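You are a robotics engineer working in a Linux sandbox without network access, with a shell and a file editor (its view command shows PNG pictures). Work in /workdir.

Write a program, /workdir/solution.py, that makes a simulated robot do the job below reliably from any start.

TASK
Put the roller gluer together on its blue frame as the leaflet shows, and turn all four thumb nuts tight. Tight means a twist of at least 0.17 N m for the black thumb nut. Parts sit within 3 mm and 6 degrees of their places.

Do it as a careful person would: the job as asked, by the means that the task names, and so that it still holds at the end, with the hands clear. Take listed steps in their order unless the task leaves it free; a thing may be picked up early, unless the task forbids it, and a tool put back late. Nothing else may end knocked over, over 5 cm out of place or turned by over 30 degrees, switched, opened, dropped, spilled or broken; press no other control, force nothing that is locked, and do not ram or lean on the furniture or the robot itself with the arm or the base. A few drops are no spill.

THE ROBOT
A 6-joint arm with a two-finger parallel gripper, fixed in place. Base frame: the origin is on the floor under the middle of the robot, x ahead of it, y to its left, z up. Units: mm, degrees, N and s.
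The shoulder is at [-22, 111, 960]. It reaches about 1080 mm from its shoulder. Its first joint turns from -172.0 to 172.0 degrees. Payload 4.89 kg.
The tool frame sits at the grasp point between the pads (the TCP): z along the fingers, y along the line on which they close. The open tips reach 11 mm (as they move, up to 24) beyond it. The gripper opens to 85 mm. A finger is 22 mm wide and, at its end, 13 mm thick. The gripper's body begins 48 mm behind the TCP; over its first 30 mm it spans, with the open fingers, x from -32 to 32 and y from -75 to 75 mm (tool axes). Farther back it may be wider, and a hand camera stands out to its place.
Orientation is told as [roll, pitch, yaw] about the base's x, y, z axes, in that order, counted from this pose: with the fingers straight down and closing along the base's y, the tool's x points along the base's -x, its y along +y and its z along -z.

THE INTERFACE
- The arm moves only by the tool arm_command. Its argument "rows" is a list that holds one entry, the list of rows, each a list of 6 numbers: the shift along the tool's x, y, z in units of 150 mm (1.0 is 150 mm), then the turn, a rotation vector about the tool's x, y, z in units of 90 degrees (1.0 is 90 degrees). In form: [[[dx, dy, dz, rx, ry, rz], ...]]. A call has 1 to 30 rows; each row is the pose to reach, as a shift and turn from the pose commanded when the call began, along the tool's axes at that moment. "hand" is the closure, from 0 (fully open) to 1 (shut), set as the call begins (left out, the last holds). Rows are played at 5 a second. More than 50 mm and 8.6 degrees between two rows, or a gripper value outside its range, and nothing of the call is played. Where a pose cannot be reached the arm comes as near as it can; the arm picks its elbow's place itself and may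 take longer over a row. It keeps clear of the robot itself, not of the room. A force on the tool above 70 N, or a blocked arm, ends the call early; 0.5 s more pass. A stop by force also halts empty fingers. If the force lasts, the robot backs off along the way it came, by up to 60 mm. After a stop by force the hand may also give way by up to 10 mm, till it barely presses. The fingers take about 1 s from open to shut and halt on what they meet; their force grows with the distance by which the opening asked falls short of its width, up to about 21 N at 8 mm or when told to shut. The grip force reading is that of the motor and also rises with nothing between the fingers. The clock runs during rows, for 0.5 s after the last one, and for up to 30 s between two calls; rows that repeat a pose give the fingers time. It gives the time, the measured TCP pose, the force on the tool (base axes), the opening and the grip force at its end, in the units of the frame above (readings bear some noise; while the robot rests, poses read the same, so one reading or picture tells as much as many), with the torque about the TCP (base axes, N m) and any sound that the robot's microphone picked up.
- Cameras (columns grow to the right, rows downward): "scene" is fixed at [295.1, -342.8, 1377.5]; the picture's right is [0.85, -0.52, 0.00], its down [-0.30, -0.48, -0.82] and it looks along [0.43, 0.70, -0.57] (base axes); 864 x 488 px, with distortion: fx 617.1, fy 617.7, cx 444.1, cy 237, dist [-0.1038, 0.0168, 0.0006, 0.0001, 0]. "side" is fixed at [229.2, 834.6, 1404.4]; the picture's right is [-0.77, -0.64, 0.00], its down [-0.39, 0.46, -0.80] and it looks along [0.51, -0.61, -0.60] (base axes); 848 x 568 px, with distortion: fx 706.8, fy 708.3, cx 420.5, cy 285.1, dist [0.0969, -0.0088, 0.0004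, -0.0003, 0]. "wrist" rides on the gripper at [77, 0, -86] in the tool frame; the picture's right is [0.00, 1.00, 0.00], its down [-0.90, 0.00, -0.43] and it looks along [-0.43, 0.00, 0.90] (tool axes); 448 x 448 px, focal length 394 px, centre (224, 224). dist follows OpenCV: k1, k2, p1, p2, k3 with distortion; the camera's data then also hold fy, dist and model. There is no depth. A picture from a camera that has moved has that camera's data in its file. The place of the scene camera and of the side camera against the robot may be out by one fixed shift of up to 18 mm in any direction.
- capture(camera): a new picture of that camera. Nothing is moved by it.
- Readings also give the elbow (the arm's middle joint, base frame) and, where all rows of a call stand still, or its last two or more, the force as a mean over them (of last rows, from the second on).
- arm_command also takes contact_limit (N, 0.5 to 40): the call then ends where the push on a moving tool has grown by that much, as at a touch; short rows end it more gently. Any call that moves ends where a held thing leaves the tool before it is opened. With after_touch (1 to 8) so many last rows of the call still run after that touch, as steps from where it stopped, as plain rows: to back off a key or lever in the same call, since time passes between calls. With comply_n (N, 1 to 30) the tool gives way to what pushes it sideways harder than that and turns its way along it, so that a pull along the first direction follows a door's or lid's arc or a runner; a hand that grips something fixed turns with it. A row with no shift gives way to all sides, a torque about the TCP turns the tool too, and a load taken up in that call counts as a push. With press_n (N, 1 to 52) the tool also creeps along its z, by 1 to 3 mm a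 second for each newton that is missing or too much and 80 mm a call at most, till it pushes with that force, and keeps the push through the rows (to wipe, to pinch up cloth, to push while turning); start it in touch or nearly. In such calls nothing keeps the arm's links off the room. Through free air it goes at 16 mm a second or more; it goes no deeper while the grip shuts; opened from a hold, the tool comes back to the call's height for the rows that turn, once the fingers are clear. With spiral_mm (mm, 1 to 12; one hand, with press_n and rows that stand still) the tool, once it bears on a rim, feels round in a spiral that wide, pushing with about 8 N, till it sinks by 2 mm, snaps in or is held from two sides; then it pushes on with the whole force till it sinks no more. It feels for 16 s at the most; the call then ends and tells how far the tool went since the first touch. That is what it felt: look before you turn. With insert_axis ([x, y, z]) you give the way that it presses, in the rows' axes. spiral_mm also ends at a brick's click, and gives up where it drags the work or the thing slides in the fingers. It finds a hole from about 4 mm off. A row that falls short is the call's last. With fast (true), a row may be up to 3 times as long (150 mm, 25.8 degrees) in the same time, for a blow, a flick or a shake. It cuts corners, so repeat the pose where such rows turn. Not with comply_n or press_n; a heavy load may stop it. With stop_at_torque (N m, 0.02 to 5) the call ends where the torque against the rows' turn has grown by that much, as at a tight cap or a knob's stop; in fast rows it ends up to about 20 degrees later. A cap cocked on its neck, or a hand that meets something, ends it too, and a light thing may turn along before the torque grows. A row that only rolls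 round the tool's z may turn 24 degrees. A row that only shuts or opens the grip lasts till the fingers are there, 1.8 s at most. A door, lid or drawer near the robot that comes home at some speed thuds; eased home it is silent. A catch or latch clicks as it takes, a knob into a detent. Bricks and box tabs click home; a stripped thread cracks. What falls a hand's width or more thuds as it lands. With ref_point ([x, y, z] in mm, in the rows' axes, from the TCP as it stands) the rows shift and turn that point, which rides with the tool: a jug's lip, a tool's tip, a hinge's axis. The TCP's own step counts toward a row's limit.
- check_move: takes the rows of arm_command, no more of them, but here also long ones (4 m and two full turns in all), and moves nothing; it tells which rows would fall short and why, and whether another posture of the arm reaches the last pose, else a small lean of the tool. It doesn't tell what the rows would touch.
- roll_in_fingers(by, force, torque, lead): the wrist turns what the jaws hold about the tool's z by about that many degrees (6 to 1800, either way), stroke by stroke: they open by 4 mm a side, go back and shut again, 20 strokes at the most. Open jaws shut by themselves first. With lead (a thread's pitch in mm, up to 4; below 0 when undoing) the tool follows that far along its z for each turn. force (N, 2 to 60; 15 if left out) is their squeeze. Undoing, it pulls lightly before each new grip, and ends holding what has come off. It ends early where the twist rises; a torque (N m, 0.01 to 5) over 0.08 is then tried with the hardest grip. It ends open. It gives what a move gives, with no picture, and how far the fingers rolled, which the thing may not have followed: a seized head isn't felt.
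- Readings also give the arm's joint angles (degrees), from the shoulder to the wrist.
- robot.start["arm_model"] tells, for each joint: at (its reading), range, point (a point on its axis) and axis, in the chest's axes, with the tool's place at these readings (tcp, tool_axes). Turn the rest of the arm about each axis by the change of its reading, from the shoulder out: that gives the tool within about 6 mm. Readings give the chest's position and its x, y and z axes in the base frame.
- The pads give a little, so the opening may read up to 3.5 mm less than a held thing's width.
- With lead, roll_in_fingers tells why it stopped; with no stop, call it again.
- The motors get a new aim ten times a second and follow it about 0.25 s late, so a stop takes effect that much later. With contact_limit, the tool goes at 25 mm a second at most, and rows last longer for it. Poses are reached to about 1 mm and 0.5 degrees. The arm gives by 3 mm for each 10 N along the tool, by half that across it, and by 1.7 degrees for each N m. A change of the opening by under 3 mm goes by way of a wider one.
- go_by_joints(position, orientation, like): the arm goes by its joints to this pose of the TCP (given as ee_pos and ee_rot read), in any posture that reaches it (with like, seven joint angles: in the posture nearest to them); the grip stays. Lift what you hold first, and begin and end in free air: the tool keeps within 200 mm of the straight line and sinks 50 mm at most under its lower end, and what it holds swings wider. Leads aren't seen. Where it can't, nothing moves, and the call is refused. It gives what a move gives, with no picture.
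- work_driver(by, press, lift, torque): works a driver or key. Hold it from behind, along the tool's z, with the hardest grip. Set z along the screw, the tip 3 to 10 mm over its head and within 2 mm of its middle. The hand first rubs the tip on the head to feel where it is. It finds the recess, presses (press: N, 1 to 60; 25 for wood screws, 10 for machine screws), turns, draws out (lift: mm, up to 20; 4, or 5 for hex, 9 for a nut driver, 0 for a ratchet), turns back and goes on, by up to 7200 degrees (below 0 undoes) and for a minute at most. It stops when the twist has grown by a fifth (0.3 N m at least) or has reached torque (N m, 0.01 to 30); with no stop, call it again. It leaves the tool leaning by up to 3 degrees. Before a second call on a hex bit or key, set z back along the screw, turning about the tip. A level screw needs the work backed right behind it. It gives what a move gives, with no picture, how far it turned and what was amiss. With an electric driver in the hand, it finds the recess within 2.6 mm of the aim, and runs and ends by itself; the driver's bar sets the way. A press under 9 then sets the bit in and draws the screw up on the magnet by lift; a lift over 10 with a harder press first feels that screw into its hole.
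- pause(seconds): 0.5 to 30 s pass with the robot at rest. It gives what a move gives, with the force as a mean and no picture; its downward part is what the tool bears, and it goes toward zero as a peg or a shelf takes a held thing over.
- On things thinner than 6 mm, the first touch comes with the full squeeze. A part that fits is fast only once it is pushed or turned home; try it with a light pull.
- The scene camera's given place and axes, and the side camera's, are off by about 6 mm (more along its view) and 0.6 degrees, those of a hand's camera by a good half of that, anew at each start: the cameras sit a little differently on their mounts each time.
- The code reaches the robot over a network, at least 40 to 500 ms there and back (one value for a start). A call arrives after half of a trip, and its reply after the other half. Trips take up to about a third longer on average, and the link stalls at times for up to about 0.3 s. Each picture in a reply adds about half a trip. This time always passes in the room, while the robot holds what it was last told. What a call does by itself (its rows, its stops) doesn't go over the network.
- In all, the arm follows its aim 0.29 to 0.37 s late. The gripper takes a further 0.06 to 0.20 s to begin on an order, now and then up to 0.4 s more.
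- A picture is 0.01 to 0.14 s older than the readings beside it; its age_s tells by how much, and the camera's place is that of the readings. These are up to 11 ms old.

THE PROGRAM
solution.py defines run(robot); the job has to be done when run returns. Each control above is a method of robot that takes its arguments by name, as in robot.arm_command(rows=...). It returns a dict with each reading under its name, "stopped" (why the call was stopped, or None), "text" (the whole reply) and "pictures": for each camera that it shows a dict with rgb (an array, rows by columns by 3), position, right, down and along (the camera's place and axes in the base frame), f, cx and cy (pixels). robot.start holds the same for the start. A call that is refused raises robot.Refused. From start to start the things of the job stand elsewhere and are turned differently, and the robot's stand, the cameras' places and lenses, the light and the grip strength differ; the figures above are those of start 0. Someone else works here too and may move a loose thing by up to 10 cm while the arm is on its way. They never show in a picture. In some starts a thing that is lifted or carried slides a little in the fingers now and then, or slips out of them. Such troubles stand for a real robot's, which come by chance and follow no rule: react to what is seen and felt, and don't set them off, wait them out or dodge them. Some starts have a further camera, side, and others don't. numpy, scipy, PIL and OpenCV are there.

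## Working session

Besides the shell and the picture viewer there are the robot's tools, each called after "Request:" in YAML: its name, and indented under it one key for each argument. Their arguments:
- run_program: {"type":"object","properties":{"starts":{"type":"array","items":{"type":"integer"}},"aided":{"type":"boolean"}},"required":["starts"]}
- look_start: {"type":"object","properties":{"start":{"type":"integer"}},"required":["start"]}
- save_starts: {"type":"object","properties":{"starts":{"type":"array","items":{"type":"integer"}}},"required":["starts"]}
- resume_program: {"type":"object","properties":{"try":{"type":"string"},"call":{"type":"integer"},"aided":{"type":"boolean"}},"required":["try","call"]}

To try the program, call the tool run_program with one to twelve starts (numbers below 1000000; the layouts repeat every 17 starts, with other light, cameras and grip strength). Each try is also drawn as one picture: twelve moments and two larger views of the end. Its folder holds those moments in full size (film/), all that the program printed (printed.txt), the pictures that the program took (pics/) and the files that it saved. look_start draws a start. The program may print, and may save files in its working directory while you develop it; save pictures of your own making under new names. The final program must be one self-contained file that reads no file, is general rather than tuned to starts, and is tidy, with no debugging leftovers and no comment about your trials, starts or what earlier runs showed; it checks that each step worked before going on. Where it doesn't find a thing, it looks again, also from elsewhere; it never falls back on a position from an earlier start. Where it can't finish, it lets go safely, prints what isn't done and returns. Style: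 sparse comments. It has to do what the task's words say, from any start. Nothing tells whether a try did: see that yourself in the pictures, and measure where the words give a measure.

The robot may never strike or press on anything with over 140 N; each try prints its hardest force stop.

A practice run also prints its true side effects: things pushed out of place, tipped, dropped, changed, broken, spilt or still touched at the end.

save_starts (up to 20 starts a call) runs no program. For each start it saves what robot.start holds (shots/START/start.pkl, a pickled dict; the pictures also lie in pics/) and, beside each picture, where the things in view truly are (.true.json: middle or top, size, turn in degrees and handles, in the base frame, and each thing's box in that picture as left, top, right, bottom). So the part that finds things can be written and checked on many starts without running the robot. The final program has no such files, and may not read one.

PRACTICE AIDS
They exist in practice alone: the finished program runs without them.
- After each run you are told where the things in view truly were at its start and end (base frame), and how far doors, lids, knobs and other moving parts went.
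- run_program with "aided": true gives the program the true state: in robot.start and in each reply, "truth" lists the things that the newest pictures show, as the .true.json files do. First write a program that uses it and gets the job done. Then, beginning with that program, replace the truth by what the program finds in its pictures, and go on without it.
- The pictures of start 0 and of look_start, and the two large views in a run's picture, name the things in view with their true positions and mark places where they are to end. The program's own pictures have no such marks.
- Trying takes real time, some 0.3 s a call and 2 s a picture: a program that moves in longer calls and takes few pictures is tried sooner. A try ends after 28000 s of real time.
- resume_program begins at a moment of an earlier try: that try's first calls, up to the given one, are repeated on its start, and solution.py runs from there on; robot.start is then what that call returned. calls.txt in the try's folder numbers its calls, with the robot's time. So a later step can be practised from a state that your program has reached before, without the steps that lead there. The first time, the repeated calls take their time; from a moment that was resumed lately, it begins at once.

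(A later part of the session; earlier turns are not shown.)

```bash
cd /workdir/runs/015_start1 && grep -v "= take\|^\S* \S* insert\|^\S* \S* accept\|inspect" log.txt | cut -c1-230 | sed 's/  */ /g'
```

```text
[21 65s] survey 20 missing [] mount [ 78.6 0.02 -86.95] origin [575.5 155.38 740.07]
[21 65s] = accept False
[21 80s] take <orange glue pan [-215.7 192.1 12. ]> <plan c13 w70/83 G[ 8. 0. 17.] t0> <step orange glue pan [ 0. 0. 23.]> .
[23 97s] follow [11] orange glue pan True (0.91 0.86 0.86 sh1.0) d [ 0.48 0.18 -0. ] [-0. -0. 0.]
[24 100s] play True to [-223.03 193.98 29.08] err [-0.03 -0.36 -0.3 ] 0.26 f [0.6 0.4 0. ]
[29 114s] held 12 True (0.83 0.72 0.98 sh0.7) (0.83 0.77 0.96 sh0.7) d [-0.26 0.21 0. ] [ 0. 0. -0.] w 70.0 frame [-0.2 -0.18 0.06] 392 575
[33 124s] held 13 True (0.83 0.77 0.98 sh0.8) d [-0.91 0.24 1.14] [-0.2 -1.6 0. ] w 70.0 frame [0.17 0.12 0.03] 361 557
[36 135s] held 14 True (0.86 0.75 0.95 sh0.8) d [ 0.43 0.15 -0.68] [ 0.2 1.7 -0.2] w 70.0 frame [-0.13 -0.22 0.08] 396 581
[36 135s] lay_down
[39 155s] play False to [ 10.1 235.49 21.51] err [-0.67 -0.14 7.56] 0.36 f [ 0. -0.8 0.2]
[40 156s] = accept False
[40 158s] take <orange glue pan [ 7.2 243.8 12. ]> <plan c8 w70/83 G[ 8. 0. 17.] t0> <step orange glue pan [ 0. 0. 23.]> .
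[43 162s] follow [15] orange glue pan True (0.89 0.83 0.90 sh1.0) d [ 0.82 -0.91 0. ] [-0. -0. -0.4]
[44 165s] play True to [ 9.4 235.05 29.08] err [-0.17 -0.21 -0.2 ] 0.21 f [-0.5 -0.4 -0. ]
[48 175s] held 16 True (0.87 0.75 0.96 sh0.8) d [-1.44 -0.07 1.13] [ 0. -0.7 -0. ] w 69.8 frame [0.27 0.38 0.08] 366 559
[48 175s] lower <step orange glue pan [ 0. 0. 23.]> . 0
[49 176s] play True to [-9.13 0.34 49.93] err [-1.1 -0.22 0.23] 0.19 f [-0.4 0. -0.7]
[50 178s] play True to [-9.13 0.34 49.93] err [0.9 0.68 0.03] 0.26 f [ 0.8 -0.7 -0.4]
[51 179s] play True to [-9.13 0.34 49.93] err [-0.1 -0.02 -0.67] 0.25 f [ 0.3 -0.7 -0.8]
[52 180s] play False to [-9.13 0.34 38.93] err [0.49 0.19 6.23] 0.36 f [ 0.6 -0.5 -0.4]
[53 199s] arm_command {'press_n': 5, 'spiral_mm': 2.5, 'insert_axis': [-0.005923833414944938, -0.004993749310374941, 0.999969984882295]} -> mean force: [0.19, 0.09, 3.89] | the tool went since the first touch: [-1.1, -0.4, 0.0]
[54 201s] play True to [-8.24 -0.67 38.93] err [0.1 0.1 1.93] 0.40 f [ 0. -0.9 8.6]
[54 201s] = lower True
[54 201s] at [ 1.18 -0.57 -0.47] shift [0.27 0.34 0. ]
[62 209s] probe [ 1.34 -0.67] f[-4.7 1.4] [ 1.47 -0.5 ] f[-0.8 -0.6] [1.48 0.25] f[-1. -2.6] [ 1.37 -0.54] f[1.1 2.7]
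[63 210s] play True to [-8.14 -0.57 40.85] err [ 0.4 -0.2 1.1] 0.33 f [0.9 2.8 1.6]
[67 214s] follow [17] orange glue pan True (0.89 0.86 0.98 sh1.0) d [-0.12 -0.07 1.26] [-1.1 1.5 1.6]
[67 214s] = accept True
[67 214s] = accept False
[67 214s] = accept False
[67 220s] take <brass lower bearing [-234.3 -12.8 10.5]> <plan c10 w19/32 G[ 0. 0. 24.] t0> <step brass lower bearing [-52. 0. 34.5]> .
[70 228s] follow [18] brass lower bearing True (0.86 0.96 0.86 sh1.0) d [0.01 0.31 0. ] [0. 0. 0.2]
[71 230s] play True to [-234.28 -12.53 34.46] err [0.05 0.68 0.24] 0.29 f [ 0.5 0.1 -0.4]
[75 243s] held 19 True (0.86 0.83 0.99 sh1.0) (0.87 0.84 0.99 sh1.0) d [-0.18 0.32 -0. ] [-0. -0. 0.] w 19.4 frame [-0.23 0.07 0.04] 434 583
[75 243s] lower <step brass lower bearing [-52. 0. 34.5]> . 24.490321065640273
[76 245s] play True to [-51.86 -0.11 144.19] err [-0.01 0.23 -0.39] 0.46 f [-0.8 0.8 -0.7]
[77 247s] play True to [-51.86 -0.11 144.19] err [0.19 0.33 0.81] 0.19 f [-0.6 -0.4 -1.6]
[78 248s] play True to [-51.86 -0.11 144.19] err [ 0.19 -0.27 -0.09] 0.27 f [-0.1 -0.7 -1.4]
[79 250s] play True to [-51.86 -0.11 144.19] err [ 0.19 -0.17 -0.29] 0.23 f [-1.5 -0.1 -0.7]
[80 255s] play True to [-51.86 -0.11 83.18] err [0.25 0.12 0.12] 0.25 f [-0.7 0.9 -1.2]
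[80 255s] = lower True
[80 255s] at [ 0.23 0.22 24.61] shift [-0.21 0.06 0. ]
[88 267s] probe [0.44 0.21] f[-4.1 0.9] [-0.57 -0.09] f[-0.2 0. ] [0.28 0.73] f[-1.1 -4.1] [-0.1 -0.34] f[0.7 1.8]
[89 269s] play True to [-51.61 0.01 83.3 ] err [0.2 0.6 0.7] 0.22 f [-0.1 -0.1 -1.7]
[93 273s] follow [20] brass lower bearing True (0.50 0.89 0.93 sh0.8) (0.54 0.55 0.98 sh0.7) d [-0.07 0.05 0.03] [0.3 0.4 0. ]
[93 273s] = accept True
[93 273s] = accept False
[93 276s] take <brass lower bearing [-60.5 -75.9 10.5]> <plan c11 w19/32 G[ 0. 4. 24.] t0> <step brass lower bearing [52. 0. 34.5]> .
[96 280s] follow [21] brass lower bearing True (0.84 0.97 0.84 sh1.0) d [-0.13 0.28 0. ] [ 0. -0. 0.3]
[99 286s] follow [22] brass lower bearing True (0.80 0.98 0.76 sh1.0) d [-0.02 -0.02 0. ] [-0. -0. 0.2]
[100 288s] play True to [-60.66 -75.68 37.46] err [-0.26 0.67 -0.38] 0.25 f [-0.8 -0.1 0.2]
[104 301s] held 23 True (0.91 0.92 0.94 sh1.0) d [-1.09 0.32 1.28] [ 0. -1.5 -0. ] w 19.4 frame [-0.19 0.04 0.02] 417 521
[104 301s] lower <step brass lower bearing [52. 0. 34.5]> . 21.460999872842237
[105 303s] play True to [ 52.11 -0.34 147.88] err [-0.18 0.48 -0.48] 0.32 f [ 0.5 -0.2 -0.9]
[106 305s] play True to [ 52.11 -0.34 147.88] err [-0.58 0.47 0.02] 0.24 f [ 0.2 -0.7 -1.7]
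[107 307s] play True to [ 52.11 -0.34 147.88] err [-0.18 -0.43 0.42] 0.15 f [ 0.5 -0.1 -1.2]
[108 309s] play True to [ 52.11 -0.34 147.88] err [-0.28 -0.33 -0.28] 0.15 f [-0.2 0.3 -0.6]
[109 311s] play False to [52.11 -0.34 83.84] err [ 0.02 0.69 56.66] 0.15 f [-0. 0.2 -0.7]
[110 325s] arm_command {'press_n': 5, 'spiral_mm': 2.5, 'insert_axis': [-0.024679092681990707, 0.0027912282120909158, 0.9996915281372858]} -> mean force: [3.72, -0.07, 0.01]
[111 328s] play True to [52.2 0.3 83.84] err [ 0.19 0.03 -0.24] 0.10 f [-0.4 2.4 -0.2]
[111 328s] = lower True
[111 328s] at [ 0.33 0.81 21.22] shift [-0.18 0.01 0. ]
[119 340s] probe [0.38 0.9 ] f[-1. 2.] [0.38 0.95] f[1. 3.4] [-0.57 1.06] f[-0.6 0.6] [0.33 0.9 ] f[-0.6 3.3]
[120 342s] play True to [52.39 0.33 83.6 ] err [ 0.1 -0.1 0.9] 0.24 f [-3.4 4.1 1.2]
[124 347s] follow [24] brass lower bearing True (0.46 0.91 0.99 sh0.8) (0.51 0.65 0.99 sh0.8) d [-0.35 -0.2 -0.55] [ 0.2 0.2 -0. ]
[124 347s] = accept True
[124 347s] = accept False
[124 348s] take <brass glue roller [-29.9 163.2 36.2]> <plan c4 w48/61 G[ 0. 0. 13.] t0> <step brass glue roller [ 0. 0. 45.]> .
[126 351s] follow [25] brass glue roller True (0.82 0.95 0.94 sh1.0) d [ 0.33 0.2 -0.61] [0. 0. 0.]
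[127 354s] play True to [-29.66 163.36 49. ] err [0.74 0.73 0.39] 0.15 f [-1.3 -0.3 0.5]
[131 361s] held 26 True (0.84 0.90 0.97 sh0.7) (0.81 0.84 0.99 sh0.7) d [-0.81 0.34 0. ] [-0. -0. 0.] w 47.3 frame [ 0.09 0.28 -0.01] 443 710
[131 361s] lower <step brass glue roller [ 0. 0. 45.]> . 0
[132 363s] play True to [ 0.04 -0.04 128.33] err [1.11 0.02 0.2 ] 0.33 f [-0.6 -0.2 -3.1]
[133 364s] play True to [ 0.04 -0.04 128.33] err [-0.29 -0.08 -0.3 ] 0.36 f [-0.8 0.8 -3.1]
[134 365s] play True to [ 0.04 -0.04 128.33] err [-0.49 0.12 0.1 ] 0.23 f [-0.2 0.2 -3.8]
[135 366s] play True to [ 0.04 -0.04 128.33] err [1.11 0.42 0.4 ] 0.25 f [-0.6 -0.3 -3.2]
[136 369s] play False to [ 0.04 -0.04 56.33] err [-1.14 -0.08 5.7 ] 0.25 f [-0.3 0.9 -3.5]
[137 378s] arm_command {'press_n': 5, 'spiral_mm': 2.5, 'insert_axis': [0.0010443495883558928, 0.001993542576108739, 0.9999974675577608]} -> mean force: [0.84, -0.03, 1.53] | the tool went since the first touch: [0.3, -1.1, -2.
[138 381s] play True to [ 0. 0.38 56.33] err [ 0.5 -0.1 1.4] 0.25 f [-0.7 -0.5 2.4]
[138 381s] = lower True
[138 381s] at [ 1.04 0.26 -1.09] shift [ 0.11 0.3 -0. ]
[146 392s] probe [2.42 0.38] f[-0.3 -0.9] [-0.68 0.45] f[-0.2 -0.4] [1.32 1.25] f[-0.1 -0.8] [ 0.77 -0.67] f[-0.4 1.1]
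[147 393s] play True to [ 0.5 0.28 57.73] err [ 0.8 -0.4 0.7] 0.14 f [ 0.1 1.5 -1.4]
[151 398s] follow [27] brass glue roller True (0.68 0.94 0.99 sh1.0) d [ 0.98 0.12 -0.27] [-0. -0. -1.]
[151 398s] = accept True
[151 398s] = accept False
[151 398s] = accept False
[151 399s] take <white middle bearing [ 121.9 -107. 20.5]> <plan c5 w19/32 G[ 0. 0. 34.] t0> <step white middle bearing [-52. 0. 65.5]> .
[153 403s] follow [28] white middle bearing True (0.62 0.98 0.96 sh1.0) d [-0.01 0.1 0. ] [0. 0. 0.1]
[154 406s] play True to [ 121.86 -106.91 54.46] err [ 0.95 0.41 -0.28] 0.29 f [-0.1 -0.2 -0.7]
[158 417s] held 29 True (0.55 0.91 0.98 sh1.0) (0.54 0.91 0.98 sh1.0) (0.61 0.85 0.98 sh1.0) d [0.57 0.32 0.01] [ 0. -0. -0.] w 19.3 frame [-0.12 -0.02 0.01] 393 564
[158 417s] lower <step white middle bearing [-52. 0. 65.5]> . 0
[159 419s] play True to [-51.8 1.25 163.69] err [-0.33 0.37 -0.53] 0.44 f [-0.5 0.2 0.5]
[160 421s] play True to [-51.8 1.25 163.69] err [-0.23 -0.33 0.47] 0.26 f [ 0.3 0.7 -0.2]
[161 423s] play True to [-51.8 1.25 163.69] err [-0.03 0.67 0.27] 0.30 f [-0.3 0.5 -0.1]
[162 425s] play True to [-51.8 1.25 163.69] err [ 0.57 0.17 -0.13] 0.41 f [-0.7 0.8 0.6]
[163 429s] play False to [-51.8 1.25 96.69] err [-0.07 -0.43 2.97] 0.35 f [ 0. -0.4 0.6]
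[163 429s] = lower True
[163 429s] at [-0. -0.28 0.47] shift [-0.1 -0.02 0. ]
[171 441s] probe [ 0.38 -0.48] f[-2.7 -1.4] [0.1 0.16] f[-0.5 -0.2] [-0.5 0.1] f[ 1.2 -2.4] [ 0.24 -0.37] f[-1. 0.]
[172 443s] play True to [-51.87 0.81 99.66] err [-0.1 -0.1 -0.1] 0.51 f [0. 0.2 0.7]
[176 447s] follow [30] white middle bearing True (0.56 0.94 0.96 sh0.7) d [-0.56 0.03 0.73] [ 0.6 1.5 -0.8]
[176 447s] = accept True
[176 447s] = accept False
[176 448s] take <white middle bearing [-264. 59.2 20.5]> <plan c5 w19/32 G[ 0. 0. 34.] t0> <step white middle bearing [52. 0. 65.5]> .
[178 453s] follow [31] white middle bearing True (0.85 0.98 0.99 sh1.0) d [0.28 0.32 0. ] [-0. -0. -0.]
[179 455s] play True to [-263.71 59.53 54.46] err [ 1.01 -0.17 -0.36] 0.35 f [-0.4 -0.5 0.5]
[183 465s] held 32 True (0.65 0.91 0.94 sh1.0) (0.67 0.92 0.98 sh1.0) d [-0.07 0.43 -0. ] [ 0. -0. -0.] w 19.3 frame [-0.09 -0.16 0.04] 373 486
[183 465s] lower <step white middle bearing [52. 0. 65.5]> . 0
[184 468s] play True to [ 52.16 0.81 163.69] err [-0.08 0.33 -0.3 ] 0.17 f [-0.4 -0.9 -0. ]
[185 470s] play True to [ 52.16 0.81 163.69] err [-0.08 0.33 0. ] 0.23 f [0.6 0.3 0.1]
[186 472s] play True to [ 52.16 0.81 163.69] err [-0.08 -0.17 0.1 ] 0.11 f [ 0.2 0. -0.1]
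[187 477s] play False to [52.16 0.81 96.69] err [-0.02 0.43 2.2 ] 0.11 f [ 0.3 -0.8 -0. ]
[187 477s] = lower True
[187 477s] at [ 0. 0.39 -0.3 ] shift [-0.09 -0.15 0. ]
[195 490s] probe [0.03 0.25] f[-3.3 1.5] [-0.08 0.13] f[-1.6 0.2] [0.04 0.65] f[-0.3 -5.1] [-0.06 0.72] f[ 0.3 -1.8]
[196 492s] play True to [52.14 1.24 98.89] err [-0.2 0.3 0.5] 0.22 f [-0.4 0. -0.4]
[200 497s] follow [33] white middle bearing True (0.54 0.99 0.99 sh0.8) d [ 0.61 -0.6 1.1 ] [ 0.5 -0.4 -0.6]
[200 497s] = accept True
[200 497s] = accept False
[200 499s] take <green press roller [109.2 27.9 15.9]> <plan c18 w44/57 G[ 0. 0. 33.] t0> <step green press roller [ 0. 0. 86.]> .
[202 504s] follow [34] green press roller True (0.81 0.88 0.98 sh0.9) d [ 0.15 0.69 -0.54] [0.8 0.1 0.4]
[203 507s] play True to [109.42 28.09 47.93] err [-0.71 0.23 0.26] 0.25 f [-0.9 0.4 -0.4]
[207 519s] held 35 True (0.74 0.97 0.99 sh0.9) (0.75 0.92 0.99 sh0.9) d [0.12 0.16 0. ] [ 0. -0. -0.] w 44.2 frame [-0.01 -0.12 0.05] 436 501
[207 519s] lower <step green press roller [ 0. 0. 86.]> . 0
[208 521s] play True to [ 0.11 -0.65 147.39] err [-0.34 -0.2 -0.37] 0.19 f [-0.1 0. -2.1]
[209 523s] play True to [ 0.11 -0.65 147.39] err [0.86 0.3 0.33] 0.33 f [-0.1 -0.7 -1.5]
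[210 524s] play True to [ 0.11 -0.65 147.39] err [-0.44 -0.2 -0.37] 0.25 f [ 0.6 -0.5 -1.7]
[211 526s] play True to [ 0.11 -0.65 147.39] err [0.16 0.1 0.03] 0.17 f [-0.8 -0.1 -1.1]
[212 528s] play False to [ 0.11 -0.65 116.39] err [-0.26 0.64 2.33] 0.17 f [ 0.6 0.6 -2.1]
[212 528s] = lower True
[212 528s] at [-0.29 0.65 -0.17] shift [-0.03 -0.11 0. ]
[220 541s] probe [1.01 0.24] f[0.7 0.3] [-1.59 0.84] f[ 0.8 -0.4] [-0.45 2.14] f[ 0.2 -2.2] [ 0.11 -0.66] f[-0.7 0.8]
[221 543s] play True to [ -0.15 -0.01 118.72] err [-0.3 -0.1 0. ] 0.00 f [-0. 0.3 -2.1]
[225 548s] follow [36] green press roller True (0.62 0.94 0.97 sh1.0) d [-0.3 0.64 -2.08] [-0. -1. -0.7]
[225 548s] = accept True
[225 548s] = accept False
[225 548s] = accept False
[225 549s] take <red top bearing [-153.9 -38.4 10.5]> <plan c4 w19/32 G[ 0. 0. 24.] t0> <step red top bearing [-52. 0. 96.5]> .
[227 552s] follow [37] red top bearing True (0.84 0.99 0.59 sh1.0) d [-0.07 0.29 0. ] [-0. 0. 0.4]
[228 555s] play True to [-154.02 -38.07 34.46] err [0.62 0.7 1.01] 0.37 f [0. 0.1 0.6]
[232 565s] held 38 True (0.82 0.86 0.98 sh1.0) (0.86 0.86 0.97 sh1.0) d [ 0.06 0.31 -0. ] [ 0. -0. -0.] w 19.3 frame [-0.18 -0.3 0.01] 321 426
[232 565s] lower <step red top bearing [-52. 0. 96.5]> . 0
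[233 567s] play True to [-52.01 0.68 144.96] err [-0.52 0.28 -0.61] 0.05 f [-0.8 0.5 -1. ]
[234 570s] play True to [-52.01 0.68 144.96] err [-0.02 -0.72 0.79] 0.07 f [-0. -0.5 -0.1]
[235 573s] play True to [-52.01 0.68 144.96] err [-0.22 -0.22 0.09] 0.14 f [ 0.3 -0.8 -0.3]
[236 577s] play False to [-52.01 0.68 118.96] err [-0.23 0.01 1.89] 0.14 f [-0.6 -0.3 0.3]
[236 577s] = lower True
[236 577s] at [-0.22 0.02 -0.61] shift [-0.17 -0.26 0. ]
[244 592s] probe [0.34 0.22] f[-2.2 -0.5] [-0.42 -0.38] f[-0.3 0.1] [-0.67 0.58] f[ 0.7 -2.3] [-0.12 -0.08] f[-0.2 0.3]
[245 595s] play True to [-52.25 0.7 120.86] err [ 0.2 -0.1 0.2] 0.00 f [0. 0.5 1.1]
[249 601s] follow [39] red top bearing True (0.70 1.00 0.89 sh0.9) d [-0.27 -0.15 -1.36] [0.3 0.1 0.5]
[249 601s] = accept True
[249 601s] = accept False
[249 602s] take <red top bearing [-249. -97.3 10.5]> <plan c4 w19/32 G[ 0. 0. 24.] t0> <step red top bearing [52. 0. 96.5]> .
[251 606s] follow [40] red top bearing True (0.86 0.99 0.58 sh1.0) d [0.12 0.4 0. ] [-0. -0. 0.1]
[252 609s] play True to [-248.89 -96.86 34.46] err [-0.42 1.25 0.38] 0.35 f [-0.8 0.3 0.4]
[256 622s] held 41 True (0.78 0.88 0.89 sh1.0) d [-0.88 0.23 1.17] [ 0.1 -1.4 -0.1] w 19.4 frame [-0.21 -0.27 0.02] 290 389
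[256 622s] lower <step red top bearing [52. 0. 96.5]> . 0
[257 624s] play True to [ 52.22 0.47 145.49] err [ 0.35 0.08 -0.23] 0.30 f [-0.1 1. 0.9]
[258 626s] play True to [ 52.22 0.47 145.49] err [0.25 0.08 0.17] 0.15 f [-0.3 0. -0.4]
[259 629s] play False to [ 52.22 0.47 119.49] err [0.23 0.62 1.17] 0.58 f [-0.1 0.1 0.5]
[259 629s] = lower True
[259 629s] at [ 0.23 0.87 -1.33] shift [-0.16 -0.27 0. ]
[267 642s] probe [0.59 0.87] f[-2.5 1.2] [0.03 0.93] f[-0.3 -0.2] [0.53 1.78] f[-1. -2.9] [-0.53 0.86] f[1. 4.4]
[268 644s] play True to [ 52.45 1.09 120.66] err [ 0. -0.1 0.6] 0.10 f [-0.9 3.2 0.4]
[272 650s] follow [42] red top bearing True (0.67 0.99 0.68 sh0.9) d [ 0.18 -0.27 -0.55] [ 0.3 1. -0.3]
[272 650s] = accept True
[272 650s] = accept False
[272 654s] set_aside <yellow rubber buffer [-98.4 4.3 5. ]>
[272 654s] take <yellow rubber buffer [-98.4 4.3 5. ]> <plan c6 w18/31 G[-4. -1. 22.] t0>
[274 659s] follow [43] yellow rubber buffer True (0.92 0.94 0.90 sh1.0) d [ 0.16 0.5 -0. ] [-0. 0. -0.]
[275 661s] play True to [-102.15 4.08 26.5 ] err [-0.36 0.36 -0.23] 0.20 f [ 0.3 -0.7 0.6]
[276 663s] lay_down
[279 677s] play False to [-148.33 15.73 18.27] err [0.12 0.11 7.65] 0.25 f [0.6 0.4 0. ]
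[280 678s] = accept False
[280 679s] take <silver bridge plate [210. 138. 13.]> <plan c1 w12/25 G[ 0. 0. 27.] t0> <step silver bridge plate [ 0. 0. 120.]> .
[283 684s] follow [44] silver bridge plate True (0.79 0.97 0.87 sh1.0) d [-0.06 0.06 -0. ] [ 0. 0. -0.1]
[284 686s] play True to [209.93 138.02 39.64] err [ 0.36 -0.28 -0.19] 0.41 f [ 0.8 -0.3 0.6]
[288 695s] held 45 True (0.84 0.92 0.99 sh0.7) (0.81 0.94 0.95 sh0.7) d [-0. 0.24 -0. ] [-0. 0. -0.] w 11.9 frame [-0.3 -0.14 -0.02] 271 507
[288 695s] lower <step silver bridge plate [ 0. 0. 120.]> . 0
[289 697s] play True to [ 0.13 0.1 171.95] err [-0.14 0.64 -0.56] 0.28 f [-0.1 -0.4 -2.3]
[290 698s] play True to [ 0.13 0.1 171.95] err [0.36 0.04 0.44] 0.16 f [-0.3 0.4 -2.4]
[291 699s] play True to [ 0.13 0.1 171.95] err [-0.74 -0.26 -0.26] 0.16 f [-0. -0.6 -1.4]
[292 700s] play True to [ 0.13 0.1 171.95] err [0.36 0.14 0.34] 0.28 f [-0.8 0.3 -2.1]
[293 703s] play False to [ 0.13 0.1 143.95] err [-0.45 -0.42 2.14] 0.34 f [0. 0.4 0.5]
[293 703s] = lower True
[293 703s] at [-0.43 -0.32 -0.36] shift [-0.26 -0.12 -0. ]
[301 713s] probe [1.17 0.33] f[-0.4 -0.1] [-0.54 -0.52] f[3.8 1.6] [-0.64 1.03] f[ 4.5 -1.4] [-0.48 -0.88] f[3.6 3. ]
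[302 714s] play True to [ -0.33 -0.32 146.09] err [-0.4 -0.7 -0. ] 0.14 f [ 3.2 0.2 -1.5]
[306 720s] follow [46] silver bridge plate True (0.76 0.84 0.94 sh0.9) d [-0.95 -0.61 -1.83] [1.1 1.2 0.5]
[306 720s] = accept True
[306 720s] = accept False
[306 720s] = accept False
[306 721s] take <yellow rubber buffer [-147.8 20.1 5. ]> <plan c4 w18/31 G[ 0. 0. 22.] t0> <step yellow rubber buffer [ 52. 19.5 120. ]> .
[308 725s] follow [47] yellow rubber buffer True (0.75 0.94 0.64 sh1.0) d [-0.44 -0.05 0. ] [-0. -0. 0.]
[309 727s] play True to [-148.23 20.06 26.5 ] err [-0.28 -0.32 -0.38] 0.31 f [-0.6 0.6 -0.5]
[313 735s] held 48 True (0.83 0.96 0.83 sh1.0) d [-1.53 0.19 0.45] [-0.1 -2.8 -0. ] w 17.4 frame [-0.14 -0.07 0.02] 223 273
[313 735s] lower <step yellow rubber buffer [ 52. 19.5 120. ]> . 0
[314 737s] play True to [ 51.97 18.87 159.14] err [ 0.11 0.38 -0.55] 0.37 f [0.2 0.5 0.2]
[315 738s] play True to [ 51.97 18.87 159.14] err [-0.99 0.18 -0.35] 0.19 f [-0.3 -0.2 -0.3]
[316 740s] play True to [ 51.97 18.87 159.14] err [ 0.42 -0.62 -0.26] 0.15 f [-0.2 -0.1 -0.1]
[317 742s] play True to [ 51.97 18.87 159.14] err [ 1.02 0.48 -0.05] 0.29 f [-0.5 -0. 0.1]
[318 745s] play True to [ 51.97 18.87 139.14] err [-0.6 0.11 1.15] 0.19 f [1.6 1.4 2.7]
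[318 745s] = lower True
[318 745s] at [-0.52 0.11 -1.35] shift [-0.13 -0.08 0. ]
[326 756s] probe [0.74 0.07] f[-1.5 2.5] [-0.99 0.47] f[2.8 1.5] [-1.09 0.68] f[ 4. -0.6] [-0.8 0.18] f[2.3 4.2]
[327 757s] play True to [ 51.37 18.98 140.29] err [ 0.1 -0. 0.7] 0.10 f [2.3 4.3 2.2]
[331 763s] follow [49] yellow rubber buffer True (0.72 0.99 0.88 sh0.9) d [-0.38 -0.61 -1.07] [ 1.1 0.2 -0. ]
[331 763s] = accept True
[331 763s] = accept False
[331 764s] take <yellow rubber buffer [-93.3 225.5 5. ]> <plan c4 w18/31 G[ 0. 0. 22.] t0> <step yellow rubber buffer [-52. -19.5 120. ]> .
[333 768s] follow [50] yellow rubber buffer True (0.92 0.96 0.92 sh1.0) d [-0.08 0.33 -0. ] [ 0. -0. -0.]
[334 771s] play True to [-93.41 225.85 26.5 ] err [-0.02 0.67 -0. ] 0.24 f [ 0. -0.3 0.1]
[338 780s] held 51 True (0.64 0.93 0.98 sh1.0) d [-1.17 0.24 0.43] [ 0. -3.2 0. ] w 17.0 frame [-0. -0.13 0.01] 322 405
[338 781s] lower <step yellow rubber buffer [-52. -19.5 120. ]> . 0
[339 783s] play True to [-51.84 -18.93 159.52] err [-0.37 0.35 0.28] 0.17 f [-0.1 0.3 0.1]
[340 785s] play True to [-51.84 -18.93 159.52] err [-0.27 -0.05 -0.02] 0.30 f [-0.7 -0.8 -0.3]
[341 788s] play True to [-51.84 -18.93 139.52] err [0.02 0.18 0.78] 0.19 f [-1.3 3.6 1.6]
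[341 788s] = lower True
[341 788s] at [-0.01 0.22 -1.72] shift [-0.01 -0.13 0. ]
[349 802s] probe [0.15 0.21] f[-3.6 3.2] [0.11 0.45] f[-1.5 0.4] [-0.29 1.25] f[-1.2 -0.3] [-0.29 0.19] f[0.6 2.9]
[350 803s] play True to [-51.82 -18.75 140.3 ] err [ 0. -0.1 1.1] 0.48 f [-2.1 5. 2.9]
[354 809s] follow [52] yellow rubber buffer True (0.77 0.99 0.99 sh0.9) d [ 0.57 -0.66 -1.02] [ 0.7 -1.2 0. ]
[354 809s] = accept True
[354 810s] take <black thumb nut [ 185.7 -154.9 8. ]> <plan c0 w23/36 G[ 0. 0. 21.] t0> <step black thumb nut [ 52. 19.5 133. ]> .
[356 814s] follow [53] black thumb nut True (0.89 0.95 0.99 sh1.0) d [-0.8 0.53 -0. ] [0. 0. 0.]
[357 818s] play True to [ 184.87 -154.41 29.25] err [1.05 0.25 0.58] 0.23 f [-0.3 -0.1 0.1]
[361 827s] held 54 True (0.68 0.89 0.96 sh1.0) d [-1.73 0.24 2.56] [ 0. 2.7 -0. ] w 24.1 frame [-0.1 0.26 0.01] 202 253
[361 827s] lower <step black thumb nut [ 52. 19.5 133. ]> . 0
[362 829s] play True to [ 52.11 16.99 164.89] err [ 0.09 0.55 -0.1 ] 0.04 f [ 0.1 -0.7 -0. ]
[363 831s] play True to [ 52.11 16.99 164.89] err [ 0.49 -0.05 -0.4 ] 0.08 f [-0. -0.6 -0.4]
[364 834s] play True to [ 52.11 16.99 164.89] err [-0.21 -0.55 0.6 ] 0.04 f [-0.6 -0.5 -0.2]
[365 835s] play True to [ 52.11 16.99 164.89] err [-0.41 0.05 0.3 ] 0.18 f [-0.5 -0.6 0.2]
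[366 837s] play False to [ 52.11 16.99 154.89] err [-0.12 0.85 5.1 ] 0.04 f [ 0.4 -0.1 0.4]
[366 837s] = lower True
[366 837s] at [-0.11 0.84 2.6 ] shift [-0.08 0.21 0. ]
[366 837s] !! insert Unfinished nut
[366 837s] END done 12
```

```bash
cd /workdir && ls && wc -l src/*.py && ls runs/ && ls runs/015_start1 | head -80
```

```text
__pycache__
ba0.py
blue0.py
build.py
cal.pkl
dev.py
exp1.py
fit2.py
fit3.py
fit4.py
fit5.py
fit6.py
fitdim.py
fits.pkl
framefit.pkl
framefit2.pkl
geo0.py
hook.py
labels.pkl
ld.py
lib0.py
pal.py
palette.txt
pics
runs
shots
solution.py
src
start0
sv.py
t1.py
t10.py
t2.py
t3.py
t4.py
t5.py
t6.py
t7.py
t8.py
t9.py
tools.py
  213 src/a_geom.py
  151 src/b_model.py
  140 src/c_arm.py
  265 src/d_vision.py
  202 src/e_world.py
  153 src/f_plan.py
  376 src/g_job.py
 1500 total
002_start1
003_start0
004_start0
005_start0
007_start0
009_start0
010_start0
011_start1
011_start2
011_start3
011_start4
011_start5
011_start6
011_start7
011_start8
011_start9
012_start0
012_start10
012_start11
012_start12
012_start13
012_start14
012_start15
012_start16
013_start0
014_start0
015_start1
calls.txt
film
film.png
log.txt
o011.jpg
o012.jpg
o013.jpg
o014.jpg
o015.jpg
o016.jpg
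o017.jpg
o018.jpg
o019.jpg
o020.jpg
o021.jpg
o022.jpg
o023.jpg
o024.jpg
o025.jpg
o026.jpg
o027.jpg
o028.jpg
o029.jpg
o030.jpg
o031.jpg
o032.jpg
o033.jpg
o034.jpg
o035.jpg
o036.jpg
o037.jpg
o038.jpg
o039.jpg
o040.jpg
o041.jpg
o042.jpg
o043.jpg
o044.jpg
o045.jpg
o046.jpg
o047.jpg
o048.jpg
o049.jpg
o050.jpg
o051.jpg
o052.jpg
o053.jpg
o054.jpg
pics
printed.txt
solution.py
state0021.pkl
state0025.pkl
state0040.pkl
state0045.pkl
state0067.pkl
state0072.pkl
state0093.pkl
state0101.pkl
state0124.pkl
state0128.pkl
state0151.pkl
state0155.pkl
state0176.pkl
state0180.pkl
state0200.pkl
state0204.pkl
state0225.pkl
state0229.pkl
state0249.pkl
state0253.pkl
state0272.pkl
state0280.pkl
state0285.pkl
state0306.pkl
state0310.pkl
state0331.pkl
state0335.pkl
state0354.pkl
state0358.pkl
```

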